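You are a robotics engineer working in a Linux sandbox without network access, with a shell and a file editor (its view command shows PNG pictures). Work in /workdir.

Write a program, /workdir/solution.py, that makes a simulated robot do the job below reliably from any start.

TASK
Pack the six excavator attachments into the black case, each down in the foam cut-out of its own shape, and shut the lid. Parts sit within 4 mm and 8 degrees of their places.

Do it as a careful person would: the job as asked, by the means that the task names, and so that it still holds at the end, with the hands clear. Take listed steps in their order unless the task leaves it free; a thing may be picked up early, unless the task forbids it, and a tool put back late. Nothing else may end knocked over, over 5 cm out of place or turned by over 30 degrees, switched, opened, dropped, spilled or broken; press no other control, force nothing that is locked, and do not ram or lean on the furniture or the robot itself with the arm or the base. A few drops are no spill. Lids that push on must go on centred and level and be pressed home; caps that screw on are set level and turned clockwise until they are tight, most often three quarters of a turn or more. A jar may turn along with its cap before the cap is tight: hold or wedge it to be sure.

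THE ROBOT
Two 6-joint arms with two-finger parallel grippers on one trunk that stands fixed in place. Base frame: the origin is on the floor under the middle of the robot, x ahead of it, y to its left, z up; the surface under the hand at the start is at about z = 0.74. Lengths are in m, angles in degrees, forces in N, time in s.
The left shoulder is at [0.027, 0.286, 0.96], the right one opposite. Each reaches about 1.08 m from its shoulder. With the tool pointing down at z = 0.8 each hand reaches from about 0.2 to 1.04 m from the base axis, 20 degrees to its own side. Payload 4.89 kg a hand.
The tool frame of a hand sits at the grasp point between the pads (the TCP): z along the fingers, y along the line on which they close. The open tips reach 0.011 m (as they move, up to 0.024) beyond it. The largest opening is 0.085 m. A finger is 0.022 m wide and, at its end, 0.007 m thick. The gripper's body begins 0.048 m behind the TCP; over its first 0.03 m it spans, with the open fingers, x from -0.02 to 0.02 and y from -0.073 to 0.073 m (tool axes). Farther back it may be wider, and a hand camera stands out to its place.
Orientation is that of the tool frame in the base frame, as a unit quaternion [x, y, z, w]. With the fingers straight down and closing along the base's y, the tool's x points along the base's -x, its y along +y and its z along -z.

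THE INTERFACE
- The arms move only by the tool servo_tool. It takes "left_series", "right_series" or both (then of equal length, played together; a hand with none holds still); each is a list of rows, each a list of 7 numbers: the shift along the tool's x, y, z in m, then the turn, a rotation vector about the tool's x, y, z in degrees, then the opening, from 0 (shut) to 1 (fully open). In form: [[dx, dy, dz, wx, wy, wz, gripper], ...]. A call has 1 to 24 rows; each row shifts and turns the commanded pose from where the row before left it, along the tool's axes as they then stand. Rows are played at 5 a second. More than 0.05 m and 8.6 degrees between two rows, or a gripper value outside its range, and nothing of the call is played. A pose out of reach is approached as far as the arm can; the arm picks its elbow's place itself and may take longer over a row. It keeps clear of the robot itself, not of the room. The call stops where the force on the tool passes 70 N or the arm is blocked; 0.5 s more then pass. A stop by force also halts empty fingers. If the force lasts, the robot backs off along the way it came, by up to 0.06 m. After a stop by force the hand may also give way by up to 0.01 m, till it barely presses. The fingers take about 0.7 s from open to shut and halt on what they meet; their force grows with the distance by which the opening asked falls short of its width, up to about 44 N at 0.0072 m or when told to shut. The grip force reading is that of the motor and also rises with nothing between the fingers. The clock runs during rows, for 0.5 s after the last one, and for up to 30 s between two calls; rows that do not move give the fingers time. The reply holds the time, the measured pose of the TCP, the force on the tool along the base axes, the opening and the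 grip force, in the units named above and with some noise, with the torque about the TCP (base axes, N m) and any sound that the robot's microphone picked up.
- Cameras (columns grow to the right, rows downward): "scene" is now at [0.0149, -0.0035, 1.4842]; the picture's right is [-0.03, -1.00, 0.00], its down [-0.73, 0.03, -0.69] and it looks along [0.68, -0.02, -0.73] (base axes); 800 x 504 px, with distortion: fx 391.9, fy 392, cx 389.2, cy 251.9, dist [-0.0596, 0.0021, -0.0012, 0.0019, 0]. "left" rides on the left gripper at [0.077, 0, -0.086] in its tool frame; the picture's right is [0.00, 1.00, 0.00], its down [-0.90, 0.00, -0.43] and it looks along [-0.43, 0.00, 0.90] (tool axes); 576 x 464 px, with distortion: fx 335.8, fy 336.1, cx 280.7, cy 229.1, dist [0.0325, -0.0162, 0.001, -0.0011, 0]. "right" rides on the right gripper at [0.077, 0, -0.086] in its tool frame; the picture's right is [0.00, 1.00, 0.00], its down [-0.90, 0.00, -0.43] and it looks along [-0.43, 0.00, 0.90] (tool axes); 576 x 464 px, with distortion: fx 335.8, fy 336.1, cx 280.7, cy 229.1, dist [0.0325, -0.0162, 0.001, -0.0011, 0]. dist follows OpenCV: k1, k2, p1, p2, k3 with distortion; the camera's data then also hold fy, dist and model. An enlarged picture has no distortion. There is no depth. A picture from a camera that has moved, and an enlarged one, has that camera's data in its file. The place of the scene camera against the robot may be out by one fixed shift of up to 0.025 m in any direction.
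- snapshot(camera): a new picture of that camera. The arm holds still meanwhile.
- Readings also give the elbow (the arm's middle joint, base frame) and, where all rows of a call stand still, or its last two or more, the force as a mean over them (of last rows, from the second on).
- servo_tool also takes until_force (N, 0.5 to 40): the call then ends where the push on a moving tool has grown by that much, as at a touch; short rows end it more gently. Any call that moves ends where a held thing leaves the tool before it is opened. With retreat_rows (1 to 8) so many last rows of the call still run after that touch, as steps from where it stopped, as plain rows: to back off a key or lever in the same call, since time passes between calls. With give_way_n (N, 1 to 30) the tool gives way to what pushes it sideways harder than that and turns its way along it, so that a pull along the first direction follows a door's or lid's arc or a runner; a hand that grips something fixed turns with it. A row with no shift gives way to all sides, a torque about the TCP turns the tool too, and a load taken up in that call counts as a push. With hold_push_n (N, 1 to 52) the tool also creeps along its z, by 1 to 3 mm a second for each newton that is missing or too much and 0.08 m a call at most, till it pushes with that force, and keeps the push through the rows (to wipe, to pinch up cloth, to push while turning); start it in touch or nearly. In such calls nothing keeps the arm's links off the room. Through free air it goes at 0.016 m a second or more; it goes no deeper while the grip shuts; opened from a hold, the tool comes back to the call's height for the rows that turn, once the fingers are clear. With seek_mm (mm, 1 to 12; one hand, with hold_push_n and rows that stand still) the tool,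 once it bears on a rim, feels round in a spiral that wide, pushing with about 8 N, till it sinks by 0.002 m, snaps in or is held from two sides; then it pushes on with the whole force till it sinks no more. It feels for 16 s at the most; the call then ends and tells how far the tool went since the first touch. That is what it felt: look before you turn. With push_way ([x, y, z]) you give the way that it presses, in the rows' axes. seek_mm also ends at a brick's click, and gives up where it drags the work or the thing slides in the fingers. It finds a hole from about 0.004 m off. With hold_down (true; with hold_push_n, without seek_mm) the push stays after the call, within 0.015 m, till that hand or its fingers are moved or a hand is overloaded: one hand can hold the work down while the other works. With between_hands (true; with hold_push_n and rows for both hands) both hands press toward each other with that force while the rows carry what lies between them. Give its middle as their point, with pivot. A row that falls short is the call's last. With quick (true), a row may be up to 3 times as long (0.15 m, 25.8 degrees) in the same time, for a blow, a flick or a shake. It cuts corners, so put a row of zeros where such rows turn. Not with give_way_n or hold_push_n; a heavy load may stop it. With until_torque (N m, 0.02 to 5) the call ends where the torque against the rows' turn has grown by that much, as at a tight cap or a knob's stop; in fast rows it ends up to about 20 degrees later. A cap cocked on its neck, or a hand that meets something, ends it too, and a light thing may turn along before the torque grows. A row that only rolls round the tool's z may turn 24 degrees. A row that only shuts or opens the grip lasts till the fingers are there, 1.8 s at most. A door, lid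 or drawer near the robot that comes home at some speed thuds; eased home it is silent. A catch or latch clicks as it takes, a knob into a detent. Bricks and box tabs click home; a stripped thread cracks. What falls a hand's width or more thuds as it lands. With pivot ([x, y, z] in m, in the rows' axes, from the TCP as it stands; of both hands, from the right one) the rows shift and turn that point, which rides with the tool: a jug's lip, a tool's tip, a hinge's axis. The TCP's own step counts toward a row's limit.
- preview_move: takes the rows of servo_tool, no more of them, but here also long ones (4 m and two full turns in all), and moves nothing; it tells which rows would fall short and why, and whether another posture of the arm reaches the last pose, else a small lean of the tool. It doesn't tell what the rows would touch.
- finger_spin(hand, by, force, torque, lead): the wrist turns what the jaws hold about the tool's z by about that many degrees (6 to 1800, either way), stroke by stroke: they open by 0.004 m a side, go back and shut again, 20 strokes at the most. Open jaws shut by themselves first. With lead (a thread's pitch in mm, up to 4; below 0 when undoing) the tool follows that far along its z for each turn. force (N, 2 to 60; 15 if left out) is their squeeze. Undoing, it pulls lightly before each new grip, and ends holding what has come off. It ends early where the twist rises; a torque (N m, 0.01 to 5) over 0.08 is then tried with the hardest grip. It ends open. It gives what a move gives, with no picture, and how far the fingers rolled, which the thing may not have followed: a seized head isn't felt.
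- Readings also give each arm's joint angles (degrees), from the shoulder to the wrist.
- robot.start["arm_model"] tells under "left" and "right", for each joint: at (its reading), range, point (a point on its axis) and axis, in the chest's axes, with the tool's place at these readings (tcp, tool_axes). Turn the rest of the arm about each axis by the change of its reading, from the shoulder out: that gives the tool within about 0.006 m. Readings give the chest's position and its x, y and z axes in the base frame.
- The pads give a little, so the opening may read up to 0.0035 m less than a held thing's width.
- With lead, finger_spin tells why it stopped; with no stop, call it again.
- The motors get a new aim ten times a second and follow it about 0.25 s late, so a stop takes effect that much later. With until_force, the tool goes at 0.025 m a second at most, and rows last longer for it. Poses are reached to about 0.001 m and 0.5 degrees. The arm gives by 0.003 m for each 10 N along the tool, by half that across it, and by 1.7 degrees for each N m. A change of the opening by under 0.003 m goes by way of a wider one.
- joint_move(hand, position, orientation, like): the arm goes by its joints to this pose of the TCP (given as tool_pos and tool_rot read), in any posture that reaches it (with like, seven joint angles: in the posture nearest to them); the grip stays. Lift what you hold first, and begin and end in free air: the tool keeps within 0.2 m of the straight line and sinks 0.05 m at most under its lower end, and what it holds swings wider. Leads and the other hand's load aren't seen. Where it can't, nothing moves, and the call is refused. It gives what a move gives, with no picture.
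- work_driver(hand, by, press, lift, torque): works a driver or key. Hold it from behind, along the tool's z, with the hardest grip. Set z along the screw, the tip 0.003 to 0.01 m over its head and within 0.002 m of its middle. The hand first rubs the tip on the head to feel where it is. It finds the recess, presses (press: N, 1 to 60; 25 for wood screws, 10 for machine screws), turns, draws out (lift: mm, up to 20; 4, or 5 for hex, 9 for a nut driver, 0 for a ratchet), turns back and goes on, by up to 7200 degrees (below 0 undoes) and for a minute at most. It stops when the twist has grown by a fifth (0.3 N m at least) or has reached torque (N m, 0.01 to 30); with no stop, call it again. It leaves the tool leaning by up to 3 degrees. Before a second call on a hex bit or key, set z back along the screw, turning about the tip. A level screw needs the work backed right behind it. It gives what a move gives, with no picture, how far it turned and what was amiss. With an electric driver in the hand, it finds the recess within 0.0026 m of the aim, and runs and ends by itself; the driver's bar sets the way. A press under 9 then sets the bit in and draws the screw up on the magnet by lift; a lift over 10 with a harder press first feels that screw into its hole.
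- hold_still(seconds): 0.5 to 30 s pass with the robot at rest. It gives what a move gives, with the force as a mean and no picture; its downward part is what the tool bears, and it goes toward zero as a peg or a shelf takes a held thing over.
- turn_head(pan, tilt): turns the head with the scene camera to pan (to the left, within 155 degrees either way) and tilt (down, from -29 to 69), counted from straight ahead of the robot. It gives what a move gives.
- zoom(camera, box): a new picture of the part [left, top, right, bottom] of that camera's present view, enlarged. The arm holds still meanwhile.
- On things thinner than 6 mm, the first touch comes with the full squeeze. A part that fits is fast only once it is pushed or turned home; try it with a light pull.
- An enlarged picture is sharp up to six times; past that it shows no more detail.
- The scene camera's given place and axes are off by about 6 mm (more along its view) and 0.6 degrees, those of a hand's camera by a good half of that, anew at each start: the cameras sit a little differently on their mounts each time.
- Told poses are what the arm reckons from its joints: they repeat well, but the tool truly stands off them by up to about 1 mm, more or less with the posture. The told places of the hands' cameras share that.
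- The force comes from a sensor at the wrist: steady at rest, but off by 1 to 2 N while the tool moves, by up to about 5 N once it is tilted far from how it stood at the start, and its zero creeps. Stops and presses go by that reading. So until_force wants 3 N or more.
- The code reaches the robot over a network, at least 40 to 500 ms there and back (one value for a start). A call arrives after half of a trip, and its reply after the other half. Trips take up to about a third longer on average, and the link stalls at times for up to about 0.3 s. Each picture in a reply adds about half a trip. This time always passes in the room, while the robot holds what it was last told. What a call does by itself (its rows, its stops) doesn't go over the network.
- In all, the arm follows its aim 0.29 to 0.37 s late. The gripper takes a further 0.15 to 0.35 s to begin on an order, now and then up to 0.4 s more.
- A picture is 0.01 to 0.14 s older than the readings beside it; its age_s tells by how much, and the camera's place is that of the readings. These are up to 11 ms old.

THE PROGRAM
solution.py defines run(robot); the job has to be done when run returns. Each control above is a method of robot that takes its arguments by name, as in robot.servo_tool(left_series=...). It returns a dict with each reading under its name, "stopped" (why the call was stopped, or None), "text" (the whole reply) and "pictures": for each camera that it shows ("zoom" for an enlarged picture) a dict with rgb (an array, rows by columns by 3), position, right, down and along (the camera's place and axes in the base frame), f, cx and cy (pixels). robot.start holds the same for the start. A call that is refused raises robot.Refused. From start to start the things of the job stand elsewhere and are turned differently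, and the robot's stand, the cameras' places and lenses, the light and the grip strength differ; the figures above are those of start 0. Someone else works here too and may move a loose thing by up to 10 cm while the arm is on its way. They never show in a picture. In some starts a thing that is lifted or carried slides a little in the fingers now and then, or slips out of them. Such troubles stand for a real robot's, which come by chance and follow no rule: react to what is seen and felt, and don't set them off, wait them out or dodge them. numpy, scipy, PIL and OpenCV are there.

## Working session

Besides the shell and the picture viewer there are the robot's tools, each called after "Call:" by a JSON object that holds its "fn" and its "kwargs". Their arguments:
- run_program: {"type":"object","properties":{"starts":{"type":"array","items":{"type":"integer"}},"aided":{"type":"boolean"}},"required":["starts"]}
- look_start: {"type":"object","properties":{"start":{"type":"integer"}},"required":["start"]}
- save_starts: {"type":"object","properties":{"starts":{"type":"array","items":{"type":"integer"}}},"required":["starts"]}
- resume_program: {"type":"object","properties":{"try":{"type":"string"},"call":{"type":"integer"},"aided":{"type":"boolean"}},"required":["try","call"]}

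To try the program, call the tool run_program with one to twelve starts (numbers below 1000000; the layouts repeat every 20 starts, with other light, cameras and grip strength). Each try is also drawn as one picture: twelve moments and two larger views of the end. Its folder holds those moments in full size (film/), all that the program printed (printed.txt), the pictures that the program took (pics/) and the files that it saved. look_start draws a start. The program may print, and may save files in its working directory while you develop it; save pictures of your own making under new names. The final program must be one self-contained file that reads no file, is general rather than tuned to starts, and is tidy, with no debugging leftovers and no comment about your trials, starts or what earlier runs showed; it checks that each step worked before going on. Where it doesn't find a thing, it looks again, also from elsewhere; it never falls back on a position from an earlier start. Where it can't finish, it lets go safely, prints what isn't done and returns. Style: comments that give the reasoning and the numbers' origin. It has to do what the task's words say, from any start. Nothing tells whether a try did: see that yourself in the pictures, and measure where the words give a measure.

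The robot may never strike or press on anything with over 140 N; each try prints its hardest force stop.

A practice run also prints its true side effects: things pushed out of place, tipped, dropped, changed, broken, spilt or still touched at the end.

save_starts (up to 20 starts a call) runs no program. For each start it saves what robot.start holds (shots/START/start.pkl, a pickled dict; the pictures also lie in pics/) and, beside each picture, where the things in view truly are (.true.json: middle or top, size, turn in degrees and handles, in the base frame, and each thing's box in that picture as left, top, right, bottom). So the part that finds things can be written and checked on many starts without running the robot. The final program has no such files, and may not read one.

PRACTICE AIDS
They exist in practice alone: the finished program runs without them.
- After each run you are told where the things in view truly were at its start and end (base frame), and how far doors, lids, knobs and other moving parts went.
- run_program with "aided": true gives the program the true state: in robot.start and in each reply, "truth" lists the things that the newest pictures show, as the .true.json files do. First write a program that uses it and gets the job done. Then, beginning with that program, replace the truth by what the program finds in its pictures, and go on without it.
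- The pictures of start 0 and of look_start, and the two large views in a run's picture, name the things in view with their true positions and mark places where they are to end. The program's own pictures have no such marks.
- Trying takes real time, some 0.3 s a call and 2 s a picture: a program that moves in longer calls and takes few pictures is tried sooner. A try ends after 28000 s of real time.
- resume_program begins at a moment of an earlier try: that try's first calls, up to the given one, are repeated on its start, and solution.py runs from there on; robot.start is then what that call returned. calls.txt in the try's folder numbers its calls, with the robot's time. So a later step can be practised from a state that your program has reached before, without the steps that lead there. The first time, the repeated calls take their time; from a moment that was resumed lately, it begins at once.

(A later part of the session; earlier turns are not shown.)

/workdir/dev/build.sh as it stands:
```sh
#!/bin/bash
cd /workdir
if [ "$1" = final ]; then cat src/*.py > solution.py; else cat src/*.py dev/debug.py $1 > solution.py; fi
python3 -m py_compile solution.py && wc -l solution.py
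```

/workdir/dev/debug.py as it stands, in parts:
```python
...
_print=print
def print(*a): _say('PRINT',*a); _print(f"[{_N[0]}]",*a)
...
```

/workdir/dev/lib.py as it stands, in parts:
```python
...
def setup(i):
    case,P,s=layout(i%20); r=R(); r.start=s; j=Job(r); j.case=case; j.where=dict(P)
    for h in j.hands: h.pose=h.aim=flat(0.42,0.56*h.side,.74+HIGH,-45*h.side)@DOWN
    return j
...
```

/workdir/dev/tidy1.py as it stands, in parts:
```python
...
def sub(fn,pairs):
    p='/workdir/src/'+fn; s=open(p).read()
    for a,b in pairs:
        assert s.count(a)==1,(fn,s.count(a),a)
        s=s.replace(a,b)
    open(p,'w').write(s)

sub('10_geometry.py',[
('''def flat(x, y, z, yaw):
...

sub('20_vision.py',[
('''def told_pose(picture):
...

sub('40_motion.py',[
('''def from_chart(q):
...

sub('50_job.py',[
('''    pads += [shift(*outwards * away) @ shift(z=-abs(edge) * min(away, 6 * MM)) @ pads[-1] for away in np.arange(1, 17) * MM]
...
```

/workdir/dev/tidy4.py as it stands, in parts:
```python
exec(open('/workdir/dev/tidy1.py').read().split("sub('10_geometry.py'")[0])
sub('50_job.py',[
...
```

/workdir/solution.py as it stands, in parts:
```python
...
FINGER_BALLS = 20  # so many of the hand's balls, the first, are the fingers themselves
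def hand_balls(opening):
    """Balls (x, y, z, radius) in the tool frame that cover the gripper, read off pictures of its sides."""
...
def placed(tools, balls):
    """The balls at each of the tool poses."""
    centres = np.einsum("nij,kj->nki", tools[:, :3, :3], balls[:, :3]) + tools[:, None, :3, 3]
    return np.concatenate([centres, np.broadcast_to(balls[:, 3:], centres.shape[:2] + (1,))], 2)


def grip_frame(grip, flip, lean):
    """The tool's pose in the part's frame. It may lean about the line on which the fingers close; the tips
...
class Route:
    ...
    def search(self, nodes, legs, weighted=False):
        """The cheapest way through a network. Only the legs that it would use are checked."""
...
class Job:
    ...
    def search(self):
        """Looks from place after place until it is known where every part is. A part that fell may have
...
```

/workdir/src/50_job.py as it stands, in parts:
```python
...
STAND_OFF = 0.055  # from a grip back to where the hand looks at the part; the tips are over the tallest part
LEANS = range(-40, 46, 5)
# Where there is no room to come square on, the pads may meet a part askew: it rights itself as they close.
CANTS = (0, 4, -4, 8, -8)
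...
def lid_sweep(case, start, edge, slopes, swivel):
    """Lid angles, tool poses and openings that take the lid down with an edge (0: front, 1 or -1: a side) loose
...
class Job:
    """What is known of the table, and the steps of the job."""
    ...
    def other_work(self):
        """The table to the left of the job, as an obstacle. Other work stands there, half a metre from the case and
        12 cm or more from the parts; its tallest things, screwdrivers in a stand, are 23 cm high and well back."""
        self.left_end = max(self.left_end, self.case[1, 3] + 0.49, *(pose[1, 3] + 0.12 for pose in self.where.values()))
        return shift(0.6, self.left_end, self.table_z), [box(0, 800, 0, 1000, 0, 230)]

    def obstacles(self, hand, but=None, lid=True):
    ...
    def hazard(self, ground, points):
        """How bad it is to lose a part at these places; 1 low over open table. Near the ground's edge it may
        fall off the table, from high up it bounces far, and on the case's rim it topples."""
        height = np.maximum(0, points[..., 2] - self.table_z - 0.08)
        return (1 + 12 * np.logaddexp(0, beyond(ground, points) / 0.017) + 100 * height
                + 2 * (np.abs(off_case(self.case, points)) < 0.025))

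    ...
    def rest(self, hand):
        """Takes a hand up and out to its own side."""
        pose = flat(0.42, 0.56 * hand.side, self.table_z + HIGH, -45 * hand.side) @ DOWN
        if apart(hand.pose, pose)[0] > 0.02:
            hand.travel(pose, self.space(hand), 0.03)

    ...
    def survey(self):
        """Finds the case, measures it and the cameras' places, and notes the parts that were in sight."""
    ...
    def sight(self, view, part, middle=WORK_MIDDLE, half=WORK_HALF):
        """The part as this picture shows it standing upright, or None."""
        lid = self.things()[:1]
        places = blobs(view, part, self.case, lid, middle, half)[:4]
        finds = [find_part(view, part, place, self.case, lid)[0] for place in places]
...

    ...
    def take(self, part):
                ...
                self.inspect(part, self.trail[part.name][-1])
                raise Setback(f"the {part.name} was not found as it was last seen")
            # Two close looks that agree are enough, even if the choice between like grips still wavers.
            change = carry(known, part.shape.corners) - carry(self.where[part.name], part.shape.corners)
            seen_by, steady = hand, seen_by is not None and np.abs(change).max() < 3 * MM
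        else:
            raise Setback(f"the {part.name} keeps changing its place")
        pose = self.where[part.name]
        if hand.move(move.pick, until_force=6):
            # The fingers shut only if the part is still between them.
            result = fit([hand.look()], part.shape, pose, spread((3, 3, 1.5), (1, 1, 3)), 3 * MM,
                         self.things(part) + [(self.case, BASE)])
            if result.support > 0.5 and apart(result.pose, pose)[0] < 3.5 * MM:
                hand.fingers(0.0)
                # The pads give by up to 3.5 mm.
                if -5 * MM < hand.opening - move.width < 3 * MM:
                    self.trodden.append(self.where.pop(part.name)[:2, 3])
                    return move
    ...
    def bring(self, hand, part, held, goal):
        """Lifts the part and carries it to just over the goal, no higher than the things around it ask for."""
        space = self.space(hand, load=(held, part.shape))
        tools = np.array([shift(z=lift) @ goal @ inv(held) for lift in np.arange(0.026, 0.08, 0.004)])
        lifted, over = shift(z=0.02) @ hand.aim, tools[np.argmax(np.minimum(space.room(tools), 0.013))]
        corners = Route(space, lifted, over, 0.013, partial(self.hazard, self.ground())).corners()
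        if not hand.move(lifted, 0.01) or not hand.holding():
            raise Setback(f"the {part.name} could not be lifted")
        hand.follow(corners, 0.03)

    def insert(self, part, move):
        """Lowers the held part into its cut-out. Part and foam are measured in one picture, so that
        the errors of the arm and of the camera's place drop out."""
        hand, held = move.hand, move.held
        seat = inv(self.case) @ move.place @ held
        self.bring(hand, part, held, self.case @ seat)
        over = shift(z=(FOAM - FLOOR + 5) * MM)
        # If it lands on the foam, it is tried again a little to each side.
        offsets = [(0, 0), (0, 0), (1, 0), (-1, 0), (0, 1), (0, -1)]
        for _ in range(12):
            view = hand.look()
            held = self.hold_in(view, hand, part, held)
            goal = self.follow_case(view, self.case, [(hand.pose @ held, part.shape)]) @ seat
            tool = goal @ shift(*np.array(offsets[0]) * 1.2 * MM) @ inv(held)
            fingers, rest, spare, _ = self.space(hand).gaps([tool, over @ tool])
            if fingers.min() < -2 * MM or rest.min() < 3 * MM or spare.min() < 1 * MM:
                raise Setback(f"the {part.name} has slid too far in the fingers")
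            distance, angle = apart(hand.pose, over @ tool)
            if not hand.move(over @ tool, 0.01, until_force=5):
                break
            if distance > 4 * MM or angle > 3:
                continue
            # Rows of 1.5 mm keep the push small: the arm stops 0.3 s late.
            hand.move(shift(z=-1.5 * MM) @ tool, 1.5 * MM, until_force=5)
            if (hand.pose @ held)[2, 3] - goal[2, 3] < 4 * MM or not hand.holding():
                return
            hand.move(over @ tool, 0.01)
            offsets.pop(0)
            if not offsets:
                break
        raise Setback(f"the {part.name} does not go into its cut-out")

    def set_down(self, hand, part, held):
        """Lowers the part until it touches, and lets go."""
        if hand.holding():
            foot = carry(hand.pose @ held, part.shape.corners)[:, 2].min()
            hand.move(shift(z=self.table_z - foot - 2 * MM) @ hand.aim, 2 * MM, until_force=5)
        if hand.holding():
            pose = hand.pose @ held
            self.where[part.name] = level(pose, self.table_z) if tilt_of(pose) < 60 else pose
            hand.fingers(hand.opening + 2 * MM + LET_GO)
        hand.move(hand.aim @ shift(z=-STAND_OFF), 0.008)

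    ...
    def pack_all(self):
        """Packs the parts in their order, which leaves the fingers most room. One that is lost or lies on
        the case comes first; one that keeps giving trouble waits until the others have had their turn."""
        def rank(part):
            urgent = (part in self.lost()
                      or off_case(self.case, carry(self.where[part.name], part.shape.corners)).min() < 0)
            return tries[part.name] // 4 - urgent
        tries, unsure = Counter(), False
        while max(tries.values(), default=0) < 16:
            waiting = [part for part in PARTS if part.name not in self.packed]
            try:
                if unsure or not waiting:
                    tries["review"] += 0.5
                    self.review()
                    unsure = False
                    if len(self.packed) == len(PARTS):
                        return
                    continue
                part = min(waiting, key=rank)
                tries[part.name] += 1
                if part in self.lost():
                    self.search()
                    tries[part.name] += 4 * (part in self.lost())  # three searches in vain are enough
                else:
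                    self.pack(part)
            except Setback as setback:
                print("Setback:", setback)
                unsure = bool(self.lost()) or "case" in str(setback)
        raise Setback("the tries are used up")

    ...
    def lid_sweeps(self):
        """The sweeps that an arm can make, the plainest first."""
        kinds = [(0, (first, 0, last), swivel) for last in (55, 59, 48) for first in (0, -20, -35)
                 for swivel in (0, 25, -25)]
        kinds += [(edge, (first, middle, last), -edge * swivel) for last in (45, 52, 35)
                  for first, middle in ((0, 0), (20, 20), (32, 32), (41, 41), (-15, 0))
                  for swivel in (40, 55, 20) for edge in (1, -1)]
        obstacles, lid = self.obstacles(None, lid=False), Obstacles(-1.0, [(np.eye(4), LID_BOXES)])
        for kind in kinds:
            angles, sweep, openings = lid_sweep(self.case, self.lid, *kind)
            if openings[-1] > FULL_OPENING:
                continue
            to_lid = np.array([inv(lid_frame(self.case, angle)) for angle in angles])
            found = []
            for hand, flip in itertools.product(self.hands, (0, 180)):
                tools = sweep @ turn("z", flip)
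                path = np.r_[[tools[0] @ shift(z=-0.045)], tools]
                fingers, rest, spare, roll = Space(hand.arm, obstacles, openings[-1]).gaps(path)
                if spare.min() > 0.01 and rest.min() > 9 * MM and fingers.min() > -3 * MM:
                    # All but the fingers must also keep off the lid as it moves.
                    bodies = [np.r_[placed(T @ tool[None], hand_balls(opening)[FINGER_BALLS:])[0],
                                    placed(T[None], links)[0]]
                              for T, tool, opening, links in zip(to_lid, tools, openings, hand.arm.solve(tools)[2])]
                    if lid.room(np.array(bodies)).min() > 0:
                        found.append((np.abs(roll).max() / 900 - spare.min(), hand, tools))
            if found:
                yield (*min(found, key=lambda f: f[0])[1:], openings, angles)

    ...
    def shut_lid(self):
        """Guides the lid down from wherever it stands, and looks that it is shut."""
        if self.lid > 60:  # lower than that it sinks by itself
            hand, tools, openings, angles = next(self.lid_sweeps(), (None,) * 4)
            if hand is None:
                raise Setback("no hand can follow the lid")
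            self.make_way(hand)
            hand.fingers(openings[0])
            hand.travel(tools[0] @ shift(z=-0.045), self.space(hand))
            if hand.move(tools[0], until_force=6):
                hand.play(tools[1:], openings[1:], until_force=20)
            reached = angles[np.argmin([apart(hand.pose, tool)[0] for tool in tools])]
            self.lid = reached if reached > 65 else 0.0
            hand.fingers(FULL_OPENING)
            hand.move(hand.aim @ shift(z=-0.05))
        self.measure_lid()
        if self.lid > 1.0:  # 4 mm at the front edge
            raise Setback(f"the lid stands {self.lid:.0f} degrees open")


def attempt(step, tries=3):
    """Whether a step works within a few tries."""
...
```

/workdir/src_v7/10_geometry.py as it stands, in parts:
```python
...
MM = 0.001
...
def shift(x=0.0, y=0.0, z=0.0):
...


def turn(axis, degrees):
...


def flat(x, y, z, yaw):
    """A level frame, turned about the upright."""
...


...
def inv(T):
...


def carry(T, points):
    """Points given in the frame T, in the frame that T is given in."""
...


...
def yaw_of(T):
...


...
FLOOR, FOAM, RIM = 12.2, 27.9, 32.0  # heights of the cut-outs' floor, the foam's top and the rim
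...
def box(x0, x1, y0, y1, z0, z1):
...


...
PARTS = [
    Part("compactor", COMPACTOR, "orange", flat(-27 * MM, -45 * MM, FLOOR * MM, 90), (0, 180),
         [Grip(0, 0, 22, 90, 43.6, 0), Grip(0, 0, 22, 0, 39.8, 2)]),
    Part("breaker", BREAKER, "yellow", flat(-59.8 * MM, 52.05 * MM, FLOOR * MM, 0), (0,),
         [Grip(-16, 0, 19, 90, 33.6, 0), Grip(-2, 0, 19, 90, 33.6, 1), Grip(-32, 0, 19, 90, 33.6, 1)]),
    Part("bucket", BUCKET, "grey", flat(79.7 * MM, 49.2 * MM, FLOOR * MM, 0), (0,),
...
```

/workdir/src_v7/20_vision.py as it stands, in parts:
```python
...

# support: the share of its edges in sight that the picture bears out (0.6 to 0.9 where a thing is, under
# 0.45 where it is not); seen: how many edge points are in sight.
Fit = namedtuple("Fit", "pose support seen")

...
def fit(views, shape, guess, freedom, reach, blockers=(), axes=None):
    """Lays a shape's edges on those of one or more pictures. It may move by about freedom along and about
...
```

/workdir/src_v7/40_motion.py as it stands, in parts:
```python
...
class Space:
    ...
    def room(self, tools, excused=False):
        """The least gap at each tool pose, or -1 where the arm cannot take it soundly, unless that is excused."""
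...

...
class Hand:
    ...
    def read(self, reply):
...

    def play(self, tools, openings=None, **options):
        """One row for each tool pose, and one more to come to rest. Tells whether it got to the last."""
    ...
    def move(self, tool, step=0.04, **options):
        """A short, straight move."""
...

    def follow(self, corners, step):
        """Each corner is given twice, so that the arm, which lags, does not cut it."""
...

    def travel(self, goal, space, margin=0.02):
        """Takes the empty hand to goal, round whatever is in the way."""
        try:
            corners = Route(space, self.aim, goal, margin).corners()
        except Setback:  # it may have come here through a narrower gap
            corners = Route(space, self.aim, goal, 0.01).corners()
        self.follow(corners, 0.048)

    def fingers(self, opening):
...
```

```bash
cd /workdir && cat > dev/tidy5.py <<'EOF'
exec(open('/workdir/dev/tidy1.py').read().split("sub('10_geometry.py'")[0])
sub('50_job.py',[
('''        """The sweeps that an arm can make, the plainest first."""
''','''        """The sweeps that an arm can make, the plainest first. If none goes all the way, as can be with the hinge
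        squarely towards the robot, the lid is followed as far as possible and left to sink the rest."""
'''),
('''        for kind in kinds:
            angles, sweep, openings = lid_sweep(self.case, self.lid, *kind)
''','''        for lowest, kind in itertools.product((0, 15, 30, 50), kinds):
            angles, sweep, openings = lid_sweep(self.case, self.lid, *kind)
            angles, sweep, openings = (column[angles >= lowest] for column in (angles, sweep, openings))
'''),
])
EOF
python3 dev/tidy5.py; cat > dev/d8.py <<'EOF'
exec(open('dev/lib.py').read())
j=setup(0); j.where={}; j.packed={p.name:p.seat for p in PARTS}
holes=[(.63,0,90),(.66,-.03,90),(.66,0,90),(.66,.03,90),(.69,-.03,75),(.69,0,75),(.69,0,90),(.69,0,105),(.69,.03,105),(.73,0,105),(.78,0,105),(.83,0,105),(.83,.06,105),(.68,0,88)]
for x,y,yaw in holes[int(sys.argv[1])::2]:
    t=time.time(); j.case=flat(x,y,.74,yaw); j.left_end=.49; sw=next(j.lid_sweeps(),None)
    print(x,y,yaw,sw and (sw[0].name,sw[3][-1],np.round(carry(inv(j.case),sw[1][-1][:3,3]),2)),round(time.time()-t),flush=True)
EOF
export OMP_NUM_THREADS=1 OPENBLAS_NUM_THREADS=1; (timeout 560 python3 dev/d8.py 0 > tmp/t8_a.txt 2>&1 &  timeout 560 python3 dev/d8.py 1 > tmp/t8_b.txt 2>&1; wait); cat tmp/t8_a.txt tmp/t8_b.txt; cat dev/lidonly.py
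```

```text
0.63 0 90 ('right', np.float64(15.0), array([ 0.  , -0.07,  0.11])) 3
0.66 0 90 ('left', np.float64(30.0), array([ 0.  , -0.05,  0.16])) 5
0.69 -0.03 75 ('right', np.float64(15.0), array([ 0.  , -0.06,  0.11])) 4
0.69 0 90 ('left', np.float64(50.0), array([0.  , 0.  , 0.22])) 7
0.69 0.03 105 ('left', np.float64(15.0), array([ 0.  , -0.06,  0.11])) 4
0.78 0 105 ('left', np.float64(30.0), array([ 0.12, -0.03,  0.14])) 6
0.83 0.06 105 ('right', np.float64(15.0), array([-0.12, -0.05,  0.1 ])) 4
0.66 -0.03 90 ('right', np.float64(15.0), array([ 0.  , -0.06,  0.11])) 3
0.66 0.03 90 ('left', np.float64(15.0), array([ 0.  , -0.06,  0.11])) 3
0.69 0 75 ('right', np.float64(30.0), array([-0.  , -0.05,  0.16])) 5
0.69 0 105 ('left', np.float64(30.0), array([ 0.  , -0.05,  0.16])) 5
0.73 0 105 ('left', np.float64(15.0), array([ 0.11, -0.05,  0.1 ])) 5
0.83 0 105 ('left', np.float64(30.0), array([ 0.12, -0.03,  0.14])) 6
0.68 0 88 ('left', np.float64(50.0), array([0.  , 0.  , 0.22])) 7


def _run(robot):
    job=Job(robot); job.survey(); n=len(_TXT)
    _ls=lid_sweep; last=[None]
    def ls(*a): last[0]=a[2:]; return _ls(*a)
    globals()['lid_sweep']=ls
    _print(attempt(job.shut_lid),round(job.lid,2),last[0],[l[:12]+l[-20:] for l in _TXT[n:] if 'heard' in l or 'stopped' in l])
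    _print([l[l.index(' F ')+3:l.index(' op')] for l in _TXT[n:] if 'uf 20' in l])
    for h in job.hands: job.rest(h)
```

```bash
cd /workdir && cat > dev/lidcut.py <<'EOF'


def _run(robot):
    job=Job(robot); job.survey(); n=len(_TXT)
    _ls=lid_sweep; last=[None]; cut=50 if yaw_of(job.case)>0 else 15
    def ls(*a):
        last[0]=a[2:]; r=_ls(*a); return tuple(c[r[0]>=cut] for c in r)
    globals()['lid_sweep']=ls
    _print(cut,attempt(job.shut_lid),round(job.lid,2),last[0],[l[:12]+l[-60:] for l in _TXT[n:] if 'heard' in l or 'stopped' in l])
    _print([l[l.index(' F ')+3:l.index(' op')] for l in _TXT[n:] if 'uf 20' in l])
    for h in job.hands: job.rest(h)
EOF
dev/build.sh dev/lidcut.py
```

```text
2070 solution.py
```

Call:
{"fn": "run_program", "kwargs": {"starts": [1,4,5], "aided": true}}

```text
start 1: the program ran to its end; ended at 107 s after 33 calls; force stops 0; side effects: none; picture: runs/026_start1/film.png
truly, at the start (base frame, m): attachment case middle [0.825, -0.111, 0.756], turned 72.0 degrees; breaker attachment middle [0.843, 0.172, 0.756], turned -138.0 degrees; trench bucket middle [0.795, -0.383, 0.757], turned 121.0 degrees; ripper attachment middle [0.633, -0.405, 0.756], turned 12.0 degrees; plate compactor middle [0.916, -0.471, 0.763], turned -34.0 degrees; lifting magnet middle [0.615, 0.056, 0.762], turned -145.0 degrees; quick coupler middle [0.688, 0.159, 0.756], turned 82.0 degrees; attachment case lid middle [0.677, -0.064, 0.874], turned to 100.0 degrees (shut 0.0, open 100.0)
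truly, at the end (base frame, m): attachment case middle [0.825, -0.111, 0.756], turned 73.0 degrees; breaker attachment middle [0.843, 0.172, 0.756], turned -138.0 degrees; trench bucket middle [0.795, -0.383, 0.757], turned 121.0 degrees; ripper attachment middle [0.633, -0.405, 0.756], turned 12.0 degrees; plate compactor middle [0.916, -0.471, 0.763], turned -34.0 degrees; lifting magnet middle [0.615, 0.056, 0.762], turned -145.0 degrees; quick coupler middle [0.688, 0.159, 0.756], turned 82.0 degrees; relief valve middle [0.62, 0.556, 0.767], turned -90.0 degrees; pressure gauge middle [0.62, 0.602, 0.766], turned -90.0 degrees; blue elbow middle [0.615, 0.514, 0.766], turned -90.0 degrees; red elbow middle [0.615, 0.646, 0.766], turned -90.0 degrees; fitting block middle [0.62, 0.58, 0.751], turned -90.0 degrees
truly, parts that move: attachment case lid turns from 0 (shut) to 100 (open) degrees: 100 at the start, -0 to 100 on the way, -0 at the end; way bar (green end pushed in: it drives in; red: o slides from -5 (shut) to 5 (open) mm: 5 at the start, 5 to 5 on the way, 5 at the end
50 True -0.01 (1, (32, 32, 45), -40) ["[ 30   95.0] 0.9554] F [-1.0, -0.1, -0.6] op 0.0853 0.1  ['heard: thud']"]
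['[-0.6, 0.5, -2.5]']
real 117 cpu 19

start 4: the program ran to its end; ended at 97 s after 33 calls; force stops 0; side effects: none; picture: runs/026_start4/film.png
truly, at the start (base frame, m): attachment case middle [0.758, -0.147, 0.756], turned 12.0 degrees; breaker attachment middle [0.617, 0.181, 0.756], turned -95.0 degrees; trench bucket middle [0.727, -0.418, 0.757], turned -102.0 degrees; ripper attachment middle [0.529, -0.285, 0.756], turned -102.0 degrees; plate compactor middle [0.504, -0.472, 0.763], turned -121.0 degrees; lifting magnet middle [0.491, 0.186, 0.762], turned -37.0 degrees; quick coupler middle [0.71, 0.117, 0.756], turned 2.0 degrees; attachment case lid middle [0.725, 0.005, 0.874], turned to 100.0 degrees (shut 0.0, open 100.0)
truly, at the end (base frame, m): attachment case middle [0.758, -0.147, 0.756], turned 12.0 degrees; breaker attachment middle [0.617, 0.181, 0.756], turned -95.0 degrees; trench bucket middle [0.727, -0.418, 0.757], turned -102.0 degrees; ripper attachment middle [0.529, -0.285, 0.756], turned -102.0 degrees; plate compactor middle [0.504, -0.472, 0.763], turned -121.0 degrees; lifting magnet middle [0.491, 0.186, 0.762], turned -37.0 degrees; quick coupler middle [0.71, 0.117, 0.756], turned 2.0 degrees; electric cross screwdriver middle [0.709, 0.598, 0.899], turned -90.0 degrees; relief valve middle [0.52, 0.556, 0.767], turned -90.0 degrees; pressure gauge middle [0.52, 0.602, 0.766], turned -90.0 degrees; blue elbow middle [0.515, 0.514, 0.766], turned -90.0 degrees; red elbow middle [0.515, 0.646, 0.766], turned -90.0 degrees; cross screwdriver middle [0.71, 0.514, 0.841], turned -90.0 degrees; fitting block middle [0.52, 0.58, 0.751], turned -90.0 degrees; way bar (green end pushed in: it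 drives in; red: o middle [0.704, 0.598, 0.848], slid to 0.005 (shut -0.005, open 0.005); bracket screw middle [0.6, 0.59, 0.76], turned -90.0 degrees
truly, parts that move: attachment case lid turns from 0 (shut) to 100 (open) degrees: 100 at the start, -0 to 100 on the way, -0 at the end; way bar (green end pushed in: it drives in; red: o slides from -5 (shut) to 5 (open) mm: 5 at the start, 5 to 5 on the way, 5 at the end; electric cross screwdriver shaft turns from 0 (shut) to 360 (open) degrees: 0 at the start, 0 to 0 on the way, 0 at the end
50 True 0.09 (0, (0, 0, 55), 0) ["[ 30   86.5], 0.9984] F [-0.3, -1.0, 0.0] op 0.0853 0.1  ['heard: thud']"]
['[-0.1, -1.5, -0.5]']
real 101 cpu 14

start 5: the program ran to its end; ended at 101 s after 32 calls; force stops 0; side effects: none; picture: runs/026_start5/film.png
truly, at the start (base frame, m): attachment case middle [0.786, 0.117, 0.756], turned -80.0 degrees; breaker attachment middle [0.612, 0.33, 0.756], turned 2.0 degrees; trench bucket middle [0.57, -0.241, 0.757], turned 73.0 degrees; ripper attachment middle [0.733, -0.197, 0.756], turned 36.0 degrees; plate compactor middle [0.672, -0.332, 0.763], turned -129.0 degrees; lifting magnet middle [0.585, -0.033, 0.762], turned -25.0 degrees; quick coupler middle [0.711, 0.441, 0.756], turned -51.0 degrees; cross screwdriver middle [0.76, 0.664, 0.841], turned -90.0 degrees; attachment case lid middle [0.939, 0.144, 0.874], turned to 100.0 degrees (shut 0.0, open 100.0); blue elbow middle [0.565, 0.664, 0.766], turned -90.0 degrees; electric cross screwdriver middle [0.759, 0.748, 0.899], turned -90.0 degrees; relief valve middle [0.57, 0.706, 0.767], turned -90.0 degrees; tool block middle [0.76, 0.705, 0.775], turned -90.0 degrees; way bar (green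 end pushed in: it drives in; red: o middle [0.754, 0.748, 0.848], slid to 0.005 (shut -0.005, open 0.005)
truly, at the end (base frame, m): attachment case middle [0.786, 0.117, 0.756], turned -80.0 degrees; breaker attachment middle [0.612, 0.33, 0.756], turned 2.0 degrees; trench bucket middle [0.57, -0.241, 0.757], turned 73.0 degrees; ripper attachment middle [0.733, -0.197, 0.756], turned 36.0 degrees; plate compactor middle [0.672, -0.332, 0.763], turned -129.0 degrees; lifting magnet middle [0.585, -0.033, 0.762], turned -25.0 degrees; quick coupler middle [0.711, 0.441, 0.756], turned -51.0 degrees; blue elbow middle [0.565, 0.664, 0.766], turned -90.0 degrees; relief valve middle [0.57, 0.706, 0.767], turned -90.0 degrees; pressure gauge middle [0.57, 0.752, 0.766], turned -90.0 degrees
truly, parts that move: attachment case lid turns from 0 (shut) to 100 (open) degrees: 100 at the start, -0 to 100 on the way, -0 at the end; way bar (green end pushed in: it drives in; red: o slides from -5 (shut) to 5 (open) mm: 5 at the start, 5 to 5 on the way, 5 at the end
15 True 0.13 (0, (-20, 0, 55), -25) ["[ 29   94.4] 0.8892] F [-0.1, -0.5, -2.5] op 0.0851 0.1  ['heard: thud']"]
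['[-0.9, -0.1, -2.7]', '[-1.4, -1.2, -2.5]']
real 113 cpu 20
```

```bash
cd /workdir && cat > dev/tidy6.py <<'EOF'
exec(open('/workdir/dev/tidy1.py').read().split("sub('10_geometry.py'")[0])
sub('50_job.py',[
('''the lid is followed as far as possible and left to sink the rest."""''','''the lid is followed as far as possible and left to fall the rest."""'''),
('''        12 cm or more from the parts; its tallest things, screwdrivers in a stand, are 23 cm high and well back."""
''','''        12 cm or more from the parts: trays 45 mm high and, behind them, screwdrivers in a stand, 230 mm high."""
'''),
('''        return shift(0.6, self.left_end, self.table_z), [box(0, 800, 0, 1000, 0, 230)]
''','''        return shift(0, self.left_end, self.table_z), [box(400, 600, 0, 900, 0, 45), box(600, 1400, 0, 900, 0, 230)]
'''),
])
EOF
python3 dev/tidy6.py; awk 'length>120{print FILENAME":"FNR": "length": "$0}' src/*.py; export OMP_NUM_THREADS=1 OPENBLAS_NUM_THREADS=1; (python3 dev/t8.py 0 60 > tmp/t8_a.txt 2>&1 &  python3 dev/t8.py 60 120 > tmp/t8_b.txt 2>&1; wait); head -20 tmp/t8_a.txt;  cat tmp/t8_a.txt tmp/t8_b.txt | grep -E "FAIL|X|None|\[\]|Error"
```

```text
Still running in the background as job /tmp/bash_jobs.1000/38986660efb4 (pid 9592).
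```

```bash
cat /tmp/bash_jobs.1000/38986660efb4/stdout /tmp/bash_jobs.1000/38986660efb4/stderr | cut -c1-220
```

```text
0 ok [ 0.8  -0.06] 0 magn:r0 l25 c14 3/6/2 lid ('right', 2) 11
1 ok [ 0.82 -0.11] 72 brea>R:l2 l15 c27 2/5/3|coup>R:l0 l0 c15 2/2/2 lid ('right', 2) 20
2 ok [ 0.76 -0.06] 171 buck>R:r0 l15 c11 2/6/3|ripp>R:r0 l5 c13 2/3/2 lid ('left', 2) 16
3 ok [0.66 0.03] -59  lid ('left', 2) 9
4 ok [ 0.76 -0.15] 12 coup>R:l0 l0 c10 2/2/2 lid ('right', 3) 15
5 ok [0.79 0.12] -80  lid ('left', 2) 9
6 ok [ 0.7  -0.11] -90  lid ('right', 2) 9
7 ok [ 0.73 -0.06] -175 buck>R:r1 l20 c17 2/7/3|ripp>R:r1 l20 c15 2/5/4 lid ('right', 2) 18
8 ok [0.72 0.07] 169 ripp>R:r0 l10 c12 2/5/3 lid ('left', 3) 18
9 ok [0.7  0.15] -64  lid ('left', 2) 9
10 ok [0.77 0.1 ] -20  lid ('left', 2) 11
11 ok [0.72 0.08] -25  lid ('left', 2) 9
12 ok [0.74 0.12] -92  lid ('left', 2) 10
13 ok [ 0.7  -0.04] -107  lid ('right', 2) 10
14 ok [0.67 0.03] -82  lid ('left', 2) 11
15 ok [0.68 0.07] -91  lid ('left', 2) 13
16 ok [ 0.7  -0.05] -90 brea:l1 l9 c21 2/4/2 lid ('right', 2) 11
17 ok [0.7  0.05] -103  lid ('right', 2) 9
18 ok [ 0.64 -0.08] -7 coup>R:l0 l0 c9 2/4/3 lid ('right', 2) 18
19 ok [0.64 0.  ] 16  lid ('right', 3) 17
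79 FAIL [ 0.81 -0.13] 152 ripp:NONE|ripp:NONE|ripp:NONE|ripp:NONE|ripp:NONE|ripp:NONE|ripp:NONE|ripp:NONE|ripp:NONE|ripp:NONE|ripp:NONE lid ('left', 2) 16
```

```bash
cd /workdir && export OMP_NUM_THREADS=1 OPENBLAS_NUM_THREADS=1; (timeout 560 python3 dev/b1.py 0 > tmp/t8_a.txt 2>&1 &  timeout 560 python3 dev/b1.py 1 > tmp/t8_b.txt 2>&1; wait); cat tmp/t8_a.txt tmp/t8_b.txt | sed 's/ lean [0-9>]* sl [0-9]* fall [0-9]*//g; s/\[ *[-0-9. ]*\]//2g' | cut -c1-150; cat dev/topple.py | head -50
```

```text
compactor 246 0.5 s
  [ 0.00  1.00  0.04] 0.37 L17 | r c18 w40   0s
  [ 0.00  1.00  0.04] 0.37 L12 | r c25 w40   3s
  [ 0.88  0.00  0.47] 0.24 L 1 | r c48 w46  | r c36 w44   3s
  [ 0.88  0.00  0.47] 0.24 L 0 | r c34 w46   2s
  [ 0.00  0.00  1.00] 0.05 L10 | r c42 w46  | r c30 w44   5s
  [ 0.00  0.00  1.00] 0.05 L12 | r c44 w46  | r c32 w44   3s
bucket 226 0.5 s
  [-0.00  0.00  1.00] 0.28 L11 | r c53 w58  | r c31 w58   5s
  [-0.00  0.00  1.00] 0.28 L18 | r c46 w58  | r c24 w58   5s
  [-0.00 -1.00 -0.00] 0.14 L 7 | r c58 w34  | r c41 w34  | r c7 w58   5s
  [-0.00 -1.00 -0.00] 0.14 L17 | r c43 w34  | r c22 w58   3s
  [ 0.74  0.68 -0.00] 0.11 L16 | r c52 w34  | r c27 w58   7s
  [ 0.74  0.68 -0.00] 0.11 L 3 | r c45 w58   5s
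  [-0.54 -0.84  0.00] 0.06 L 1 | r c40 w34  | r c28 w58   5s
  [-0.54 -0.84  0.00] 0.06 L 5 | r c40 w34  | r c18 w58   3s
  [-0.98 -0.21 -0.00] 0.05 L 0 | r c30 w58   2s
  [-0.98 -0.21 -0.00] 0.05 L 2 | r c52 w58  | l c23 w58   2s
  [-0.96  0.28 -0.00] 0.04 L 5 | r c22 w58   0s
  [-0.96  0.28 -0.00] 0.04 L12 | r c19 w58   0s
  [ 0.00  1.00  0.00] 0.03 L16 | r c43 w34  | r c23 w58   3s
  [ 0.00  1.00  0.00] 0.03 L19 | r c23 w48   0s
coupler 208 0.4 s
  [ 0.00 -0.05  1.00] 0.25 L16 | l c55 w50  | l c30 w50   5s
  [ 0.00 -0.05  1.00] 0.25 L13 | l c51 w50  | l c30 w50   7s
  [ 0.00  1.00  0.00] 0.17 L11 | l c62 w31  | l c34 w42   15s
  [ 0.00  1.00  0.00] 0.17 L14 | l c64 w31  | l c27 w42   10s
  [-0.00 -1.00 -0.00] 0.12 L 8 | l c25 w50   2s
  [-0.00 -1.00 -0.00] 0.12 L 9 | l c34 w50   2s
  [-0.93  0.36  0.00] 0.10 L10 | l c45 w42   8s
  [-0.93  0.36  0.00] 0.10 L 7 | l c32 w42   11s
  [ 0.96 -0.28  0.00] 0.07 L14 | l c47 w33  | r c27 w50   6s
  [ 0.96 -0.28  0.00] 0.07 L11 | l c22 w42   0s
  [-0.93 -0.36 -0.00] 0.03 L 6 | l c31 w42   9s
  [-0.93 -0.36 -0.00] 0.03 L17 | l c44 w33  | l c30 w50   7s
breaker 380 1.2 s
  [ 0.00  0.00  1.00] 0.28 L 9 | l c42 w34  | r c19 w34   4s
  [ 0.00  0.00  1.00] 0.28 L10 | l c49 w34  | r c39 w34  | r c18 w34   10s
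  [ 0.08 -1.00 -0.00] 0.21 L16 | l c40 w32  | r c13 w34   3s
  [ 0.08 -1.00 -0.00] 0.21 L18 | l c39 w32  | l c18 w34   9s
  [ 0.08  1.00 -0.00] 0.20 L 5 | l c44 w32  | l c12 w34   3s
  [ 0.08  1.00 -0.00] 0.20 L16 NONE  1s
  [-1.00  0.00  0.00] 0.02 L 1 | l c34 w34   2s
  [-1.00  0.00  0.00] 0.02 L 0 | l c34 w34   2s
ripper 246 0.5 s
  [ 0.07  1.00  0.00] 0.26 L16 | r c43 w31  | l c20 w22   7s
  [ 0.07  1.00  0.00] 0.26 L 6 | r c42 w31  | r c11 w22   3s
  [ 0.02 -0.00  1.00] 0.25 L 2 | r c50 w40  | r c20 w22   7s
  [ 0.02 -0.00  1.00] 0.25 L 9 | r c49 w40  | r c22 w22   7s
  [-0.13 -0.99 -0.00] 0.12 L18 | r c41 w31  | r c24 w22   8s
  [-0.13 -0.99 -0.00] 0.12 L 4 | r c41 w31  | r c14 w22   4s
  [-1.00  0.00 -0.00] 0.04 L 1 | r c29 w40   5s
  [-1.00  0.00 -0.00] 0.04 L 5 | r c17 w22   4s
  [ 0.12  0.67 -0.73] 0.02 L14 | r c2 w40   0s
  [ 0.12  0.67 -0.73] 0.02 L19 | r c23 w40   0s
  [ 0.12  0.67  0.73] 0.02 L18 | r c60 w31  | r c43 w31  | r c13 w22   8s
  [ 0.12  0.67  0.73] 0.02 L 5 | r c60 w31  | r c43 w31  | r c18 w22   9s
magnet 736 1.0 s
  [ 1.00  0.00 -0.00] 0.37 L 8 | l c26 w54   5s
  [ 1.00  0.00 -0.00] 0.37 L10 | l c14 w22   1s
  [ 0.69  0.00  0.73] 0.35 L 9 | l c33 w54  | l c12 w22   7s
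  [ 0.69  0.00  0.73] 0.35 L15 | l c35 w54  | r c11 w22   6s
  [ 0.00  0.00  1.00] 0.00 L 8 | l c36 w54  | l c23 w54   16s
  [ 0.00  0.00  1.00] 0.00 L 0 | l c37 w54  | r c13 w22   8s


_GOAL=[None]
class _Toppling:
    """How a part is got upright on a free table, in up to three moves. A part that is let go with a finger
    under it rolls off that finger, so the fingers have to be at its sides. One that lies on its long side
    is therefore first stood on its end. leaving and taking hold, for each grip and each attitude, what it
    costs to finish if the part is let go, or taken up, in that way."""

    def __init__(self, part):
        self.grips, self.attitudes = list(grips_all_round(part)), sides(2000)
        downs, heights = -self.attitudes[:, 2, :3], self.attitudes[:, 2, 3:]
        heights[:, 0] = (downs @ part.shape.corners.T).max(1)
        ends, tree = landings(part.shape, downs), cKDTree(downs)
        fall = np.degrees(np.arccos(np.clip((ends * downs).sum(1), -1, 1)))
        self.upright = _GOAL[0](ends)
        holding = []
        for tool, width, penalty in self.grips:
            balls = placed(tool[None], hand_balls(width + REACH_IN))[0]
            gaps = heights - downs @ balls[:, :3].T - balls[:, 3]
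            slope, lean = np.degrees(np.arcsin(np.abs(downs @ tool[:3, 1]))), np.degrees(np.arccos(downs @ tool[:3, 2]))
            free = (gaps[:, :FINGER_BALLS].min(1) > 2 * MM) & (gaps[:, FINGER_BALLS:].min(1) > 9 * MM)
            holding.append(np.where(free & (slope < 33) & (lean < 66), penalty / 2 + (slope / 18) ** 2 + (lean / 32) ** 2, np.inf))
        self.taking = np.full(np.shape(holding), np.inf)
        for _ in range(3):
            afterwards = np.where(self.upright, 0, RELAY_COST + self.taking.min(0)[tree.query(ends)[1]])
            # It has to land as planned from 7 degrees all round: those are the eight nearest directions.
            self.leaving = np.array(holding) + ((fall / 10) ** 2 + afterwards)[tree.query(downs, 8)[1]].max(1)
            self.taking = holding + self.leaving.min(1, keepdims=True)
def rests(part):
    A=sides(2000); e=landings(part.shape,-A[:,2,:3]); out=[]
    if part.name=='magnet': e=np.c_[np.hypot(e[:,0],e[:,1]),0*e[:,0],e[:,2]]
    if part.name=='compactor': e=np.c_[np.abs(e[:,:2]),e[:,2]]
    left=np.ones(len(e),bool)
    while left.sum()>5:
        n=((e[left]@e[left].T)>.995).sum(1); d=e[left][n.argmax()]; m=left&(e@d>.99); left&=~m
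        if m.sum()>8: out.append((unit(e[m].mean(0)),m.mean()))
    return out

_pack=Job.pack; _choose=Job.choose; _Turning=Turning; _DONE=set(); _RNG=[None]
def _choose2(self,part):
    m=min(self.turning_moves(part),key=lambda m:m.cost,default=None)
    if m is None or np.isinf(m.cost): raise Setback('no topple move')
    return m
def pack(self,part):
    global Turning
    if part.name in _DONE: return _pack(self,part)
    _DONE.add(part.name)
    if _RNG[0] is None: _RNG[0]=np.random.default_rng(int(self.case[0,3]*1e8))
    R=[r for r in rests(part) if r[0][2]>-.9]; w=np.array([r[1] for r in R]); d=R[_RNG[0].choice(len(R),p=w/w.sum())][0]
```

```bash
cd /workdir && dev/build.sh final && python3 - <<'EOF'
import tokenize,io,ast,re
s=open('solution.py').read()
out=[]
for t in tokenize.generate_tokens(io.StringIO(s).readline):
    if t.type==tokenize.COMMENT or (t.type==tokenize.STRING and t.string.startswith('"""')):
        for k,l in enumerate(t.string.split('\n')):
            if re.search(r'\bstart|trial|\brun|practice|earlier|debug|measured|read off|mostly|truth|layout',l,re.I): print(t.start[0]+k,l.strip())
EOF
grep -n "open(\|print(\|import " solution.py
```

```text
1989 solution.py
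8 just above, gripped, carried low round the open lid, measured against the foam, lowered by feel and looked
33 # from the job's description; the case's measured foot refines it
119 # All sizes of things are in mm. They were measured by fitting these outlines
363 """A camera's lens, its told place on its carrier, and the measured correction of that place."""
447 # in that plane, about grey), their tolerance and their least strength were read off pictures.
473 """A picture redrawn from straight above, true to scale on the level z. Rows run along y."""
776 """Fits a part's edges, starting from guess. One picture tells distance and tilt less well than the rest,
804 # merit is 1.05 to 1.5 where a part is, and mostly under 1 where it is not.
876 """Balls (x, y, z, radius) in the tool frame that cover the gripper, read off pictures of its sides."""
907 """Closed-form kinematics of one arm in the posture it starts in: elbow up, wrist towards the robot."""
1137 """A short way from start to goal that keeps margin off everything, or near ends that have less room, as
1295 """Opens or shuts, and gives the fingers time: they start late by up to 0.75 s."""
1335 the lower pad is a ramp, which lets the edge down as it draws away. swivel brings the start within reach."""
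1407 The table's near edge may run right in front of them."""
1796 """Lowers the held part into its cut-out. Part and foam are measured in one picture, so that
17:import itertools
18:from collections import Counter, defaultdict, namedtuple
19:from contextlib import suppress
20:from functools import lru_cache, partial
22:import cv2
23:import numpy as np
24:from numpy.lib.stride_tricks import sliding_window_view
25:from scipy.optimize import least_squares
26:from scipy.sparse import csr_matrix
27:from scipy.sparse.csgraph import dijkstra
28:from scipy.spatial import ConvexHull, cKDTree
29:from scipy.spatial.transform import Rotation
1904:                print("Setback:", setback)
1976:            print("Setback:", setback)
1986:        print("All six parts are packed and the lid is shut.")
1988:        print("Not done:", *(f"the {part.name} is not packed;" for part in PARTS if part.name not in job.packed),
```

```bash
cd /workdir && cat > dev/tidy7.py <<'EOF'
exec(open('/workdir/dev/tidy1.py').read().split("sub('10_geometry.py'")[0])
sub('20_vision.py',[
('''# support: the share of its edges in sight that the picture bears out (0.6 to 0.9 where a thing is, under
# 0.45 where it is not); seen: how many edge points are in sight.
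''','''# support: the share of its edges in sight that the picture bears out. Shade and like colours take away up to
# two fifths of a thing's edges, and chance edges give less than half; so 0.5 to 0.6 is asked of a fit.
# seen: how many edge points are in sight.
'''),
('''# merit is 1.05 to 1.5 where a part is, and mostly under 1 where it is not.
''','''# merit is support plus 0.6 times the likeness in colour. To pass 1, edges and colour must both agree.
'''),
])
sub('40_motion.py',[
('''        self.follow(corners, 0.048)
''','''        self.follow(corners, 0.048)  # just under a row's limit
'''),
])
sub('50_job.py',[
('''LEANS = range(-40, 46, 5)
''','''# Forces (N) that end a move. The reading is off by up to 2 N while the tool moves; the lid bears 3 N on a finger.
LANDING, BUMP, JAM = 5, 6, 20
LEANS = range(-40, 46, 5)  # of the tool about the line between the pads; beyond these the body meets the table
'''),
('''        fall off the table, from high up it bounces far, and on the case's rim it topples."""
''','''        fall off the table, from high up it bounces far, and on the case's rim it topples. The numbers are
        weights: a cm of height over 8 cm counts 1, the rim 2, and the ground's very edge 8."""
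'''),
('''        if hand.move(move.pick, until_force=6):
''','''        if hand.move(move.pick, until_force=BUMP):
'''),
('''        hand.follow(corners, 0.03)
''','''        hand.follow(corners, 0.03)  # 0.15 m a second, slower than with an empty hand
'''),
('''        over = shift(z=(FOAM - FLOOR + 5) * MM)
        # If it lands on the foam, it is tried again a little to each side.
''','''        over = shift(z=(FOAM - FLOOR + 5) * MM)  # the part's foot 5 mm above the foam
        # If it lands on the foam, it is tried again 1.2 mm to each side: a little less than its room.
'''),
('''hand.move(over @ tool, 0.01, until_force=5)''','''hand.move(over @ tool, 0.01, until_force=LANDING)'''),
('''            if distance > 4 * MM or angle > 3:
                continue
''','''            if distance > 4 * MM or angle > 3:  # a long move brings errors of its own, so it is measured again
                continue
'''),
('''@ tool, 1.5 * MM, until_force=5)''','''@ tool, 1.5 * MM, until_force=LANDING)'''),
('''@ hand.aim, 2 * MM, until_force=5)''','''@ hand.aim, 2 * MM, until_force=LANDING)'''),
('''            if hand.move(tools[0], until_force=6):
                hand.play(tools[1:], openings[1:], until_force=20)
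''','''            if hand.move(tools[0], until_force=BUMP):
                hand.play(tools[1:], openings[1:], until_force=JAM)
'''),
('''        the case comes first; one that keeps giving trouble waits until the others have had their turn."""
''','''        the case comes first; after four tries a part waits until the others have had their turn, and after
        four such rounds the job is given up."""
'''),
('''        if self.lid > 60:  # lower than that it sinks by itself
''','''        if self.lid > 60:  # from lower than that it falls shut by itself
'''),
])
EOF
python3 dev/tidy7.py; awk 'length>120{print FILENAME":"FNR": "length": "$0}' src/*.py; dev/build.sh final; cp solution.py tmp/solution_good2.py; python3 - <<'EOF'
exec(open('/workdir/solution.py').read())
# where does the hand's body meet the table, by lean?
g=PARTS[1].grips[0]
for lean in (-60,-55,-50,-45,-40,40,45,50,55,60,65,70):
    b=placed(grip_frame(g,0,lean)[None],hand_balls(0.047))[0][FINGER_BALLS:]; print(lean, round((b[:,2]-b[:,3]).min()*1000))
EOF
```

```text
1994 solution.py
-60 0
-55 13
-50 25
-45 37
-40 48
40 48
45 45
50 42
55 38
60 34
65 24
70 13
```

```bash
cd /workdir && sed -i 's|LEANS = range(-40, 46, 5)  # of the tool about the line between the pads; beyond these the body meets the table|LEANS = range(-40, 46, 5)  # of the tool about the line between the pads, to reach farther or to keep off the lid|' src/50_job.py && dev/build.sh final && cp solution.py tmp/solution_good2.py && grep -n "^LEANS" solution.py && tail -25 solution.py
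```

```text
1994 solution.py
1322:LEANS = range(-40, 46, 5)  # of the tool about the line between the pads, to reach farther or to keep off the lid
        if self.lid > 1.0:  # 4 mm at the front edge
            raise Setback(f"the lid stands {self.lid:.0f} degrees open")


def attempt(step, tries=3):
    """Whether a step works within a few tries."""
    for _ in range(tries):
        try:
            step()
            return True
        except Setback as setback:
            print("Setback:", setback)
    return False


def run(robot):
    job = Job(robot)
    done = attempt(job.survey) and attempt(job.pack_all, 1) and attempt(job.shut_lid)
    for hand in job.hands:
        attempt(partial(job.rest, hand))
    if done:
        print("All six parts are packed and the lid is shut.")
    else:
        print("Not done:", *(f"the {part.name} is not packed;" for part in PARTS if part.name not in job.packed),
              "the lid is not shut.")
```

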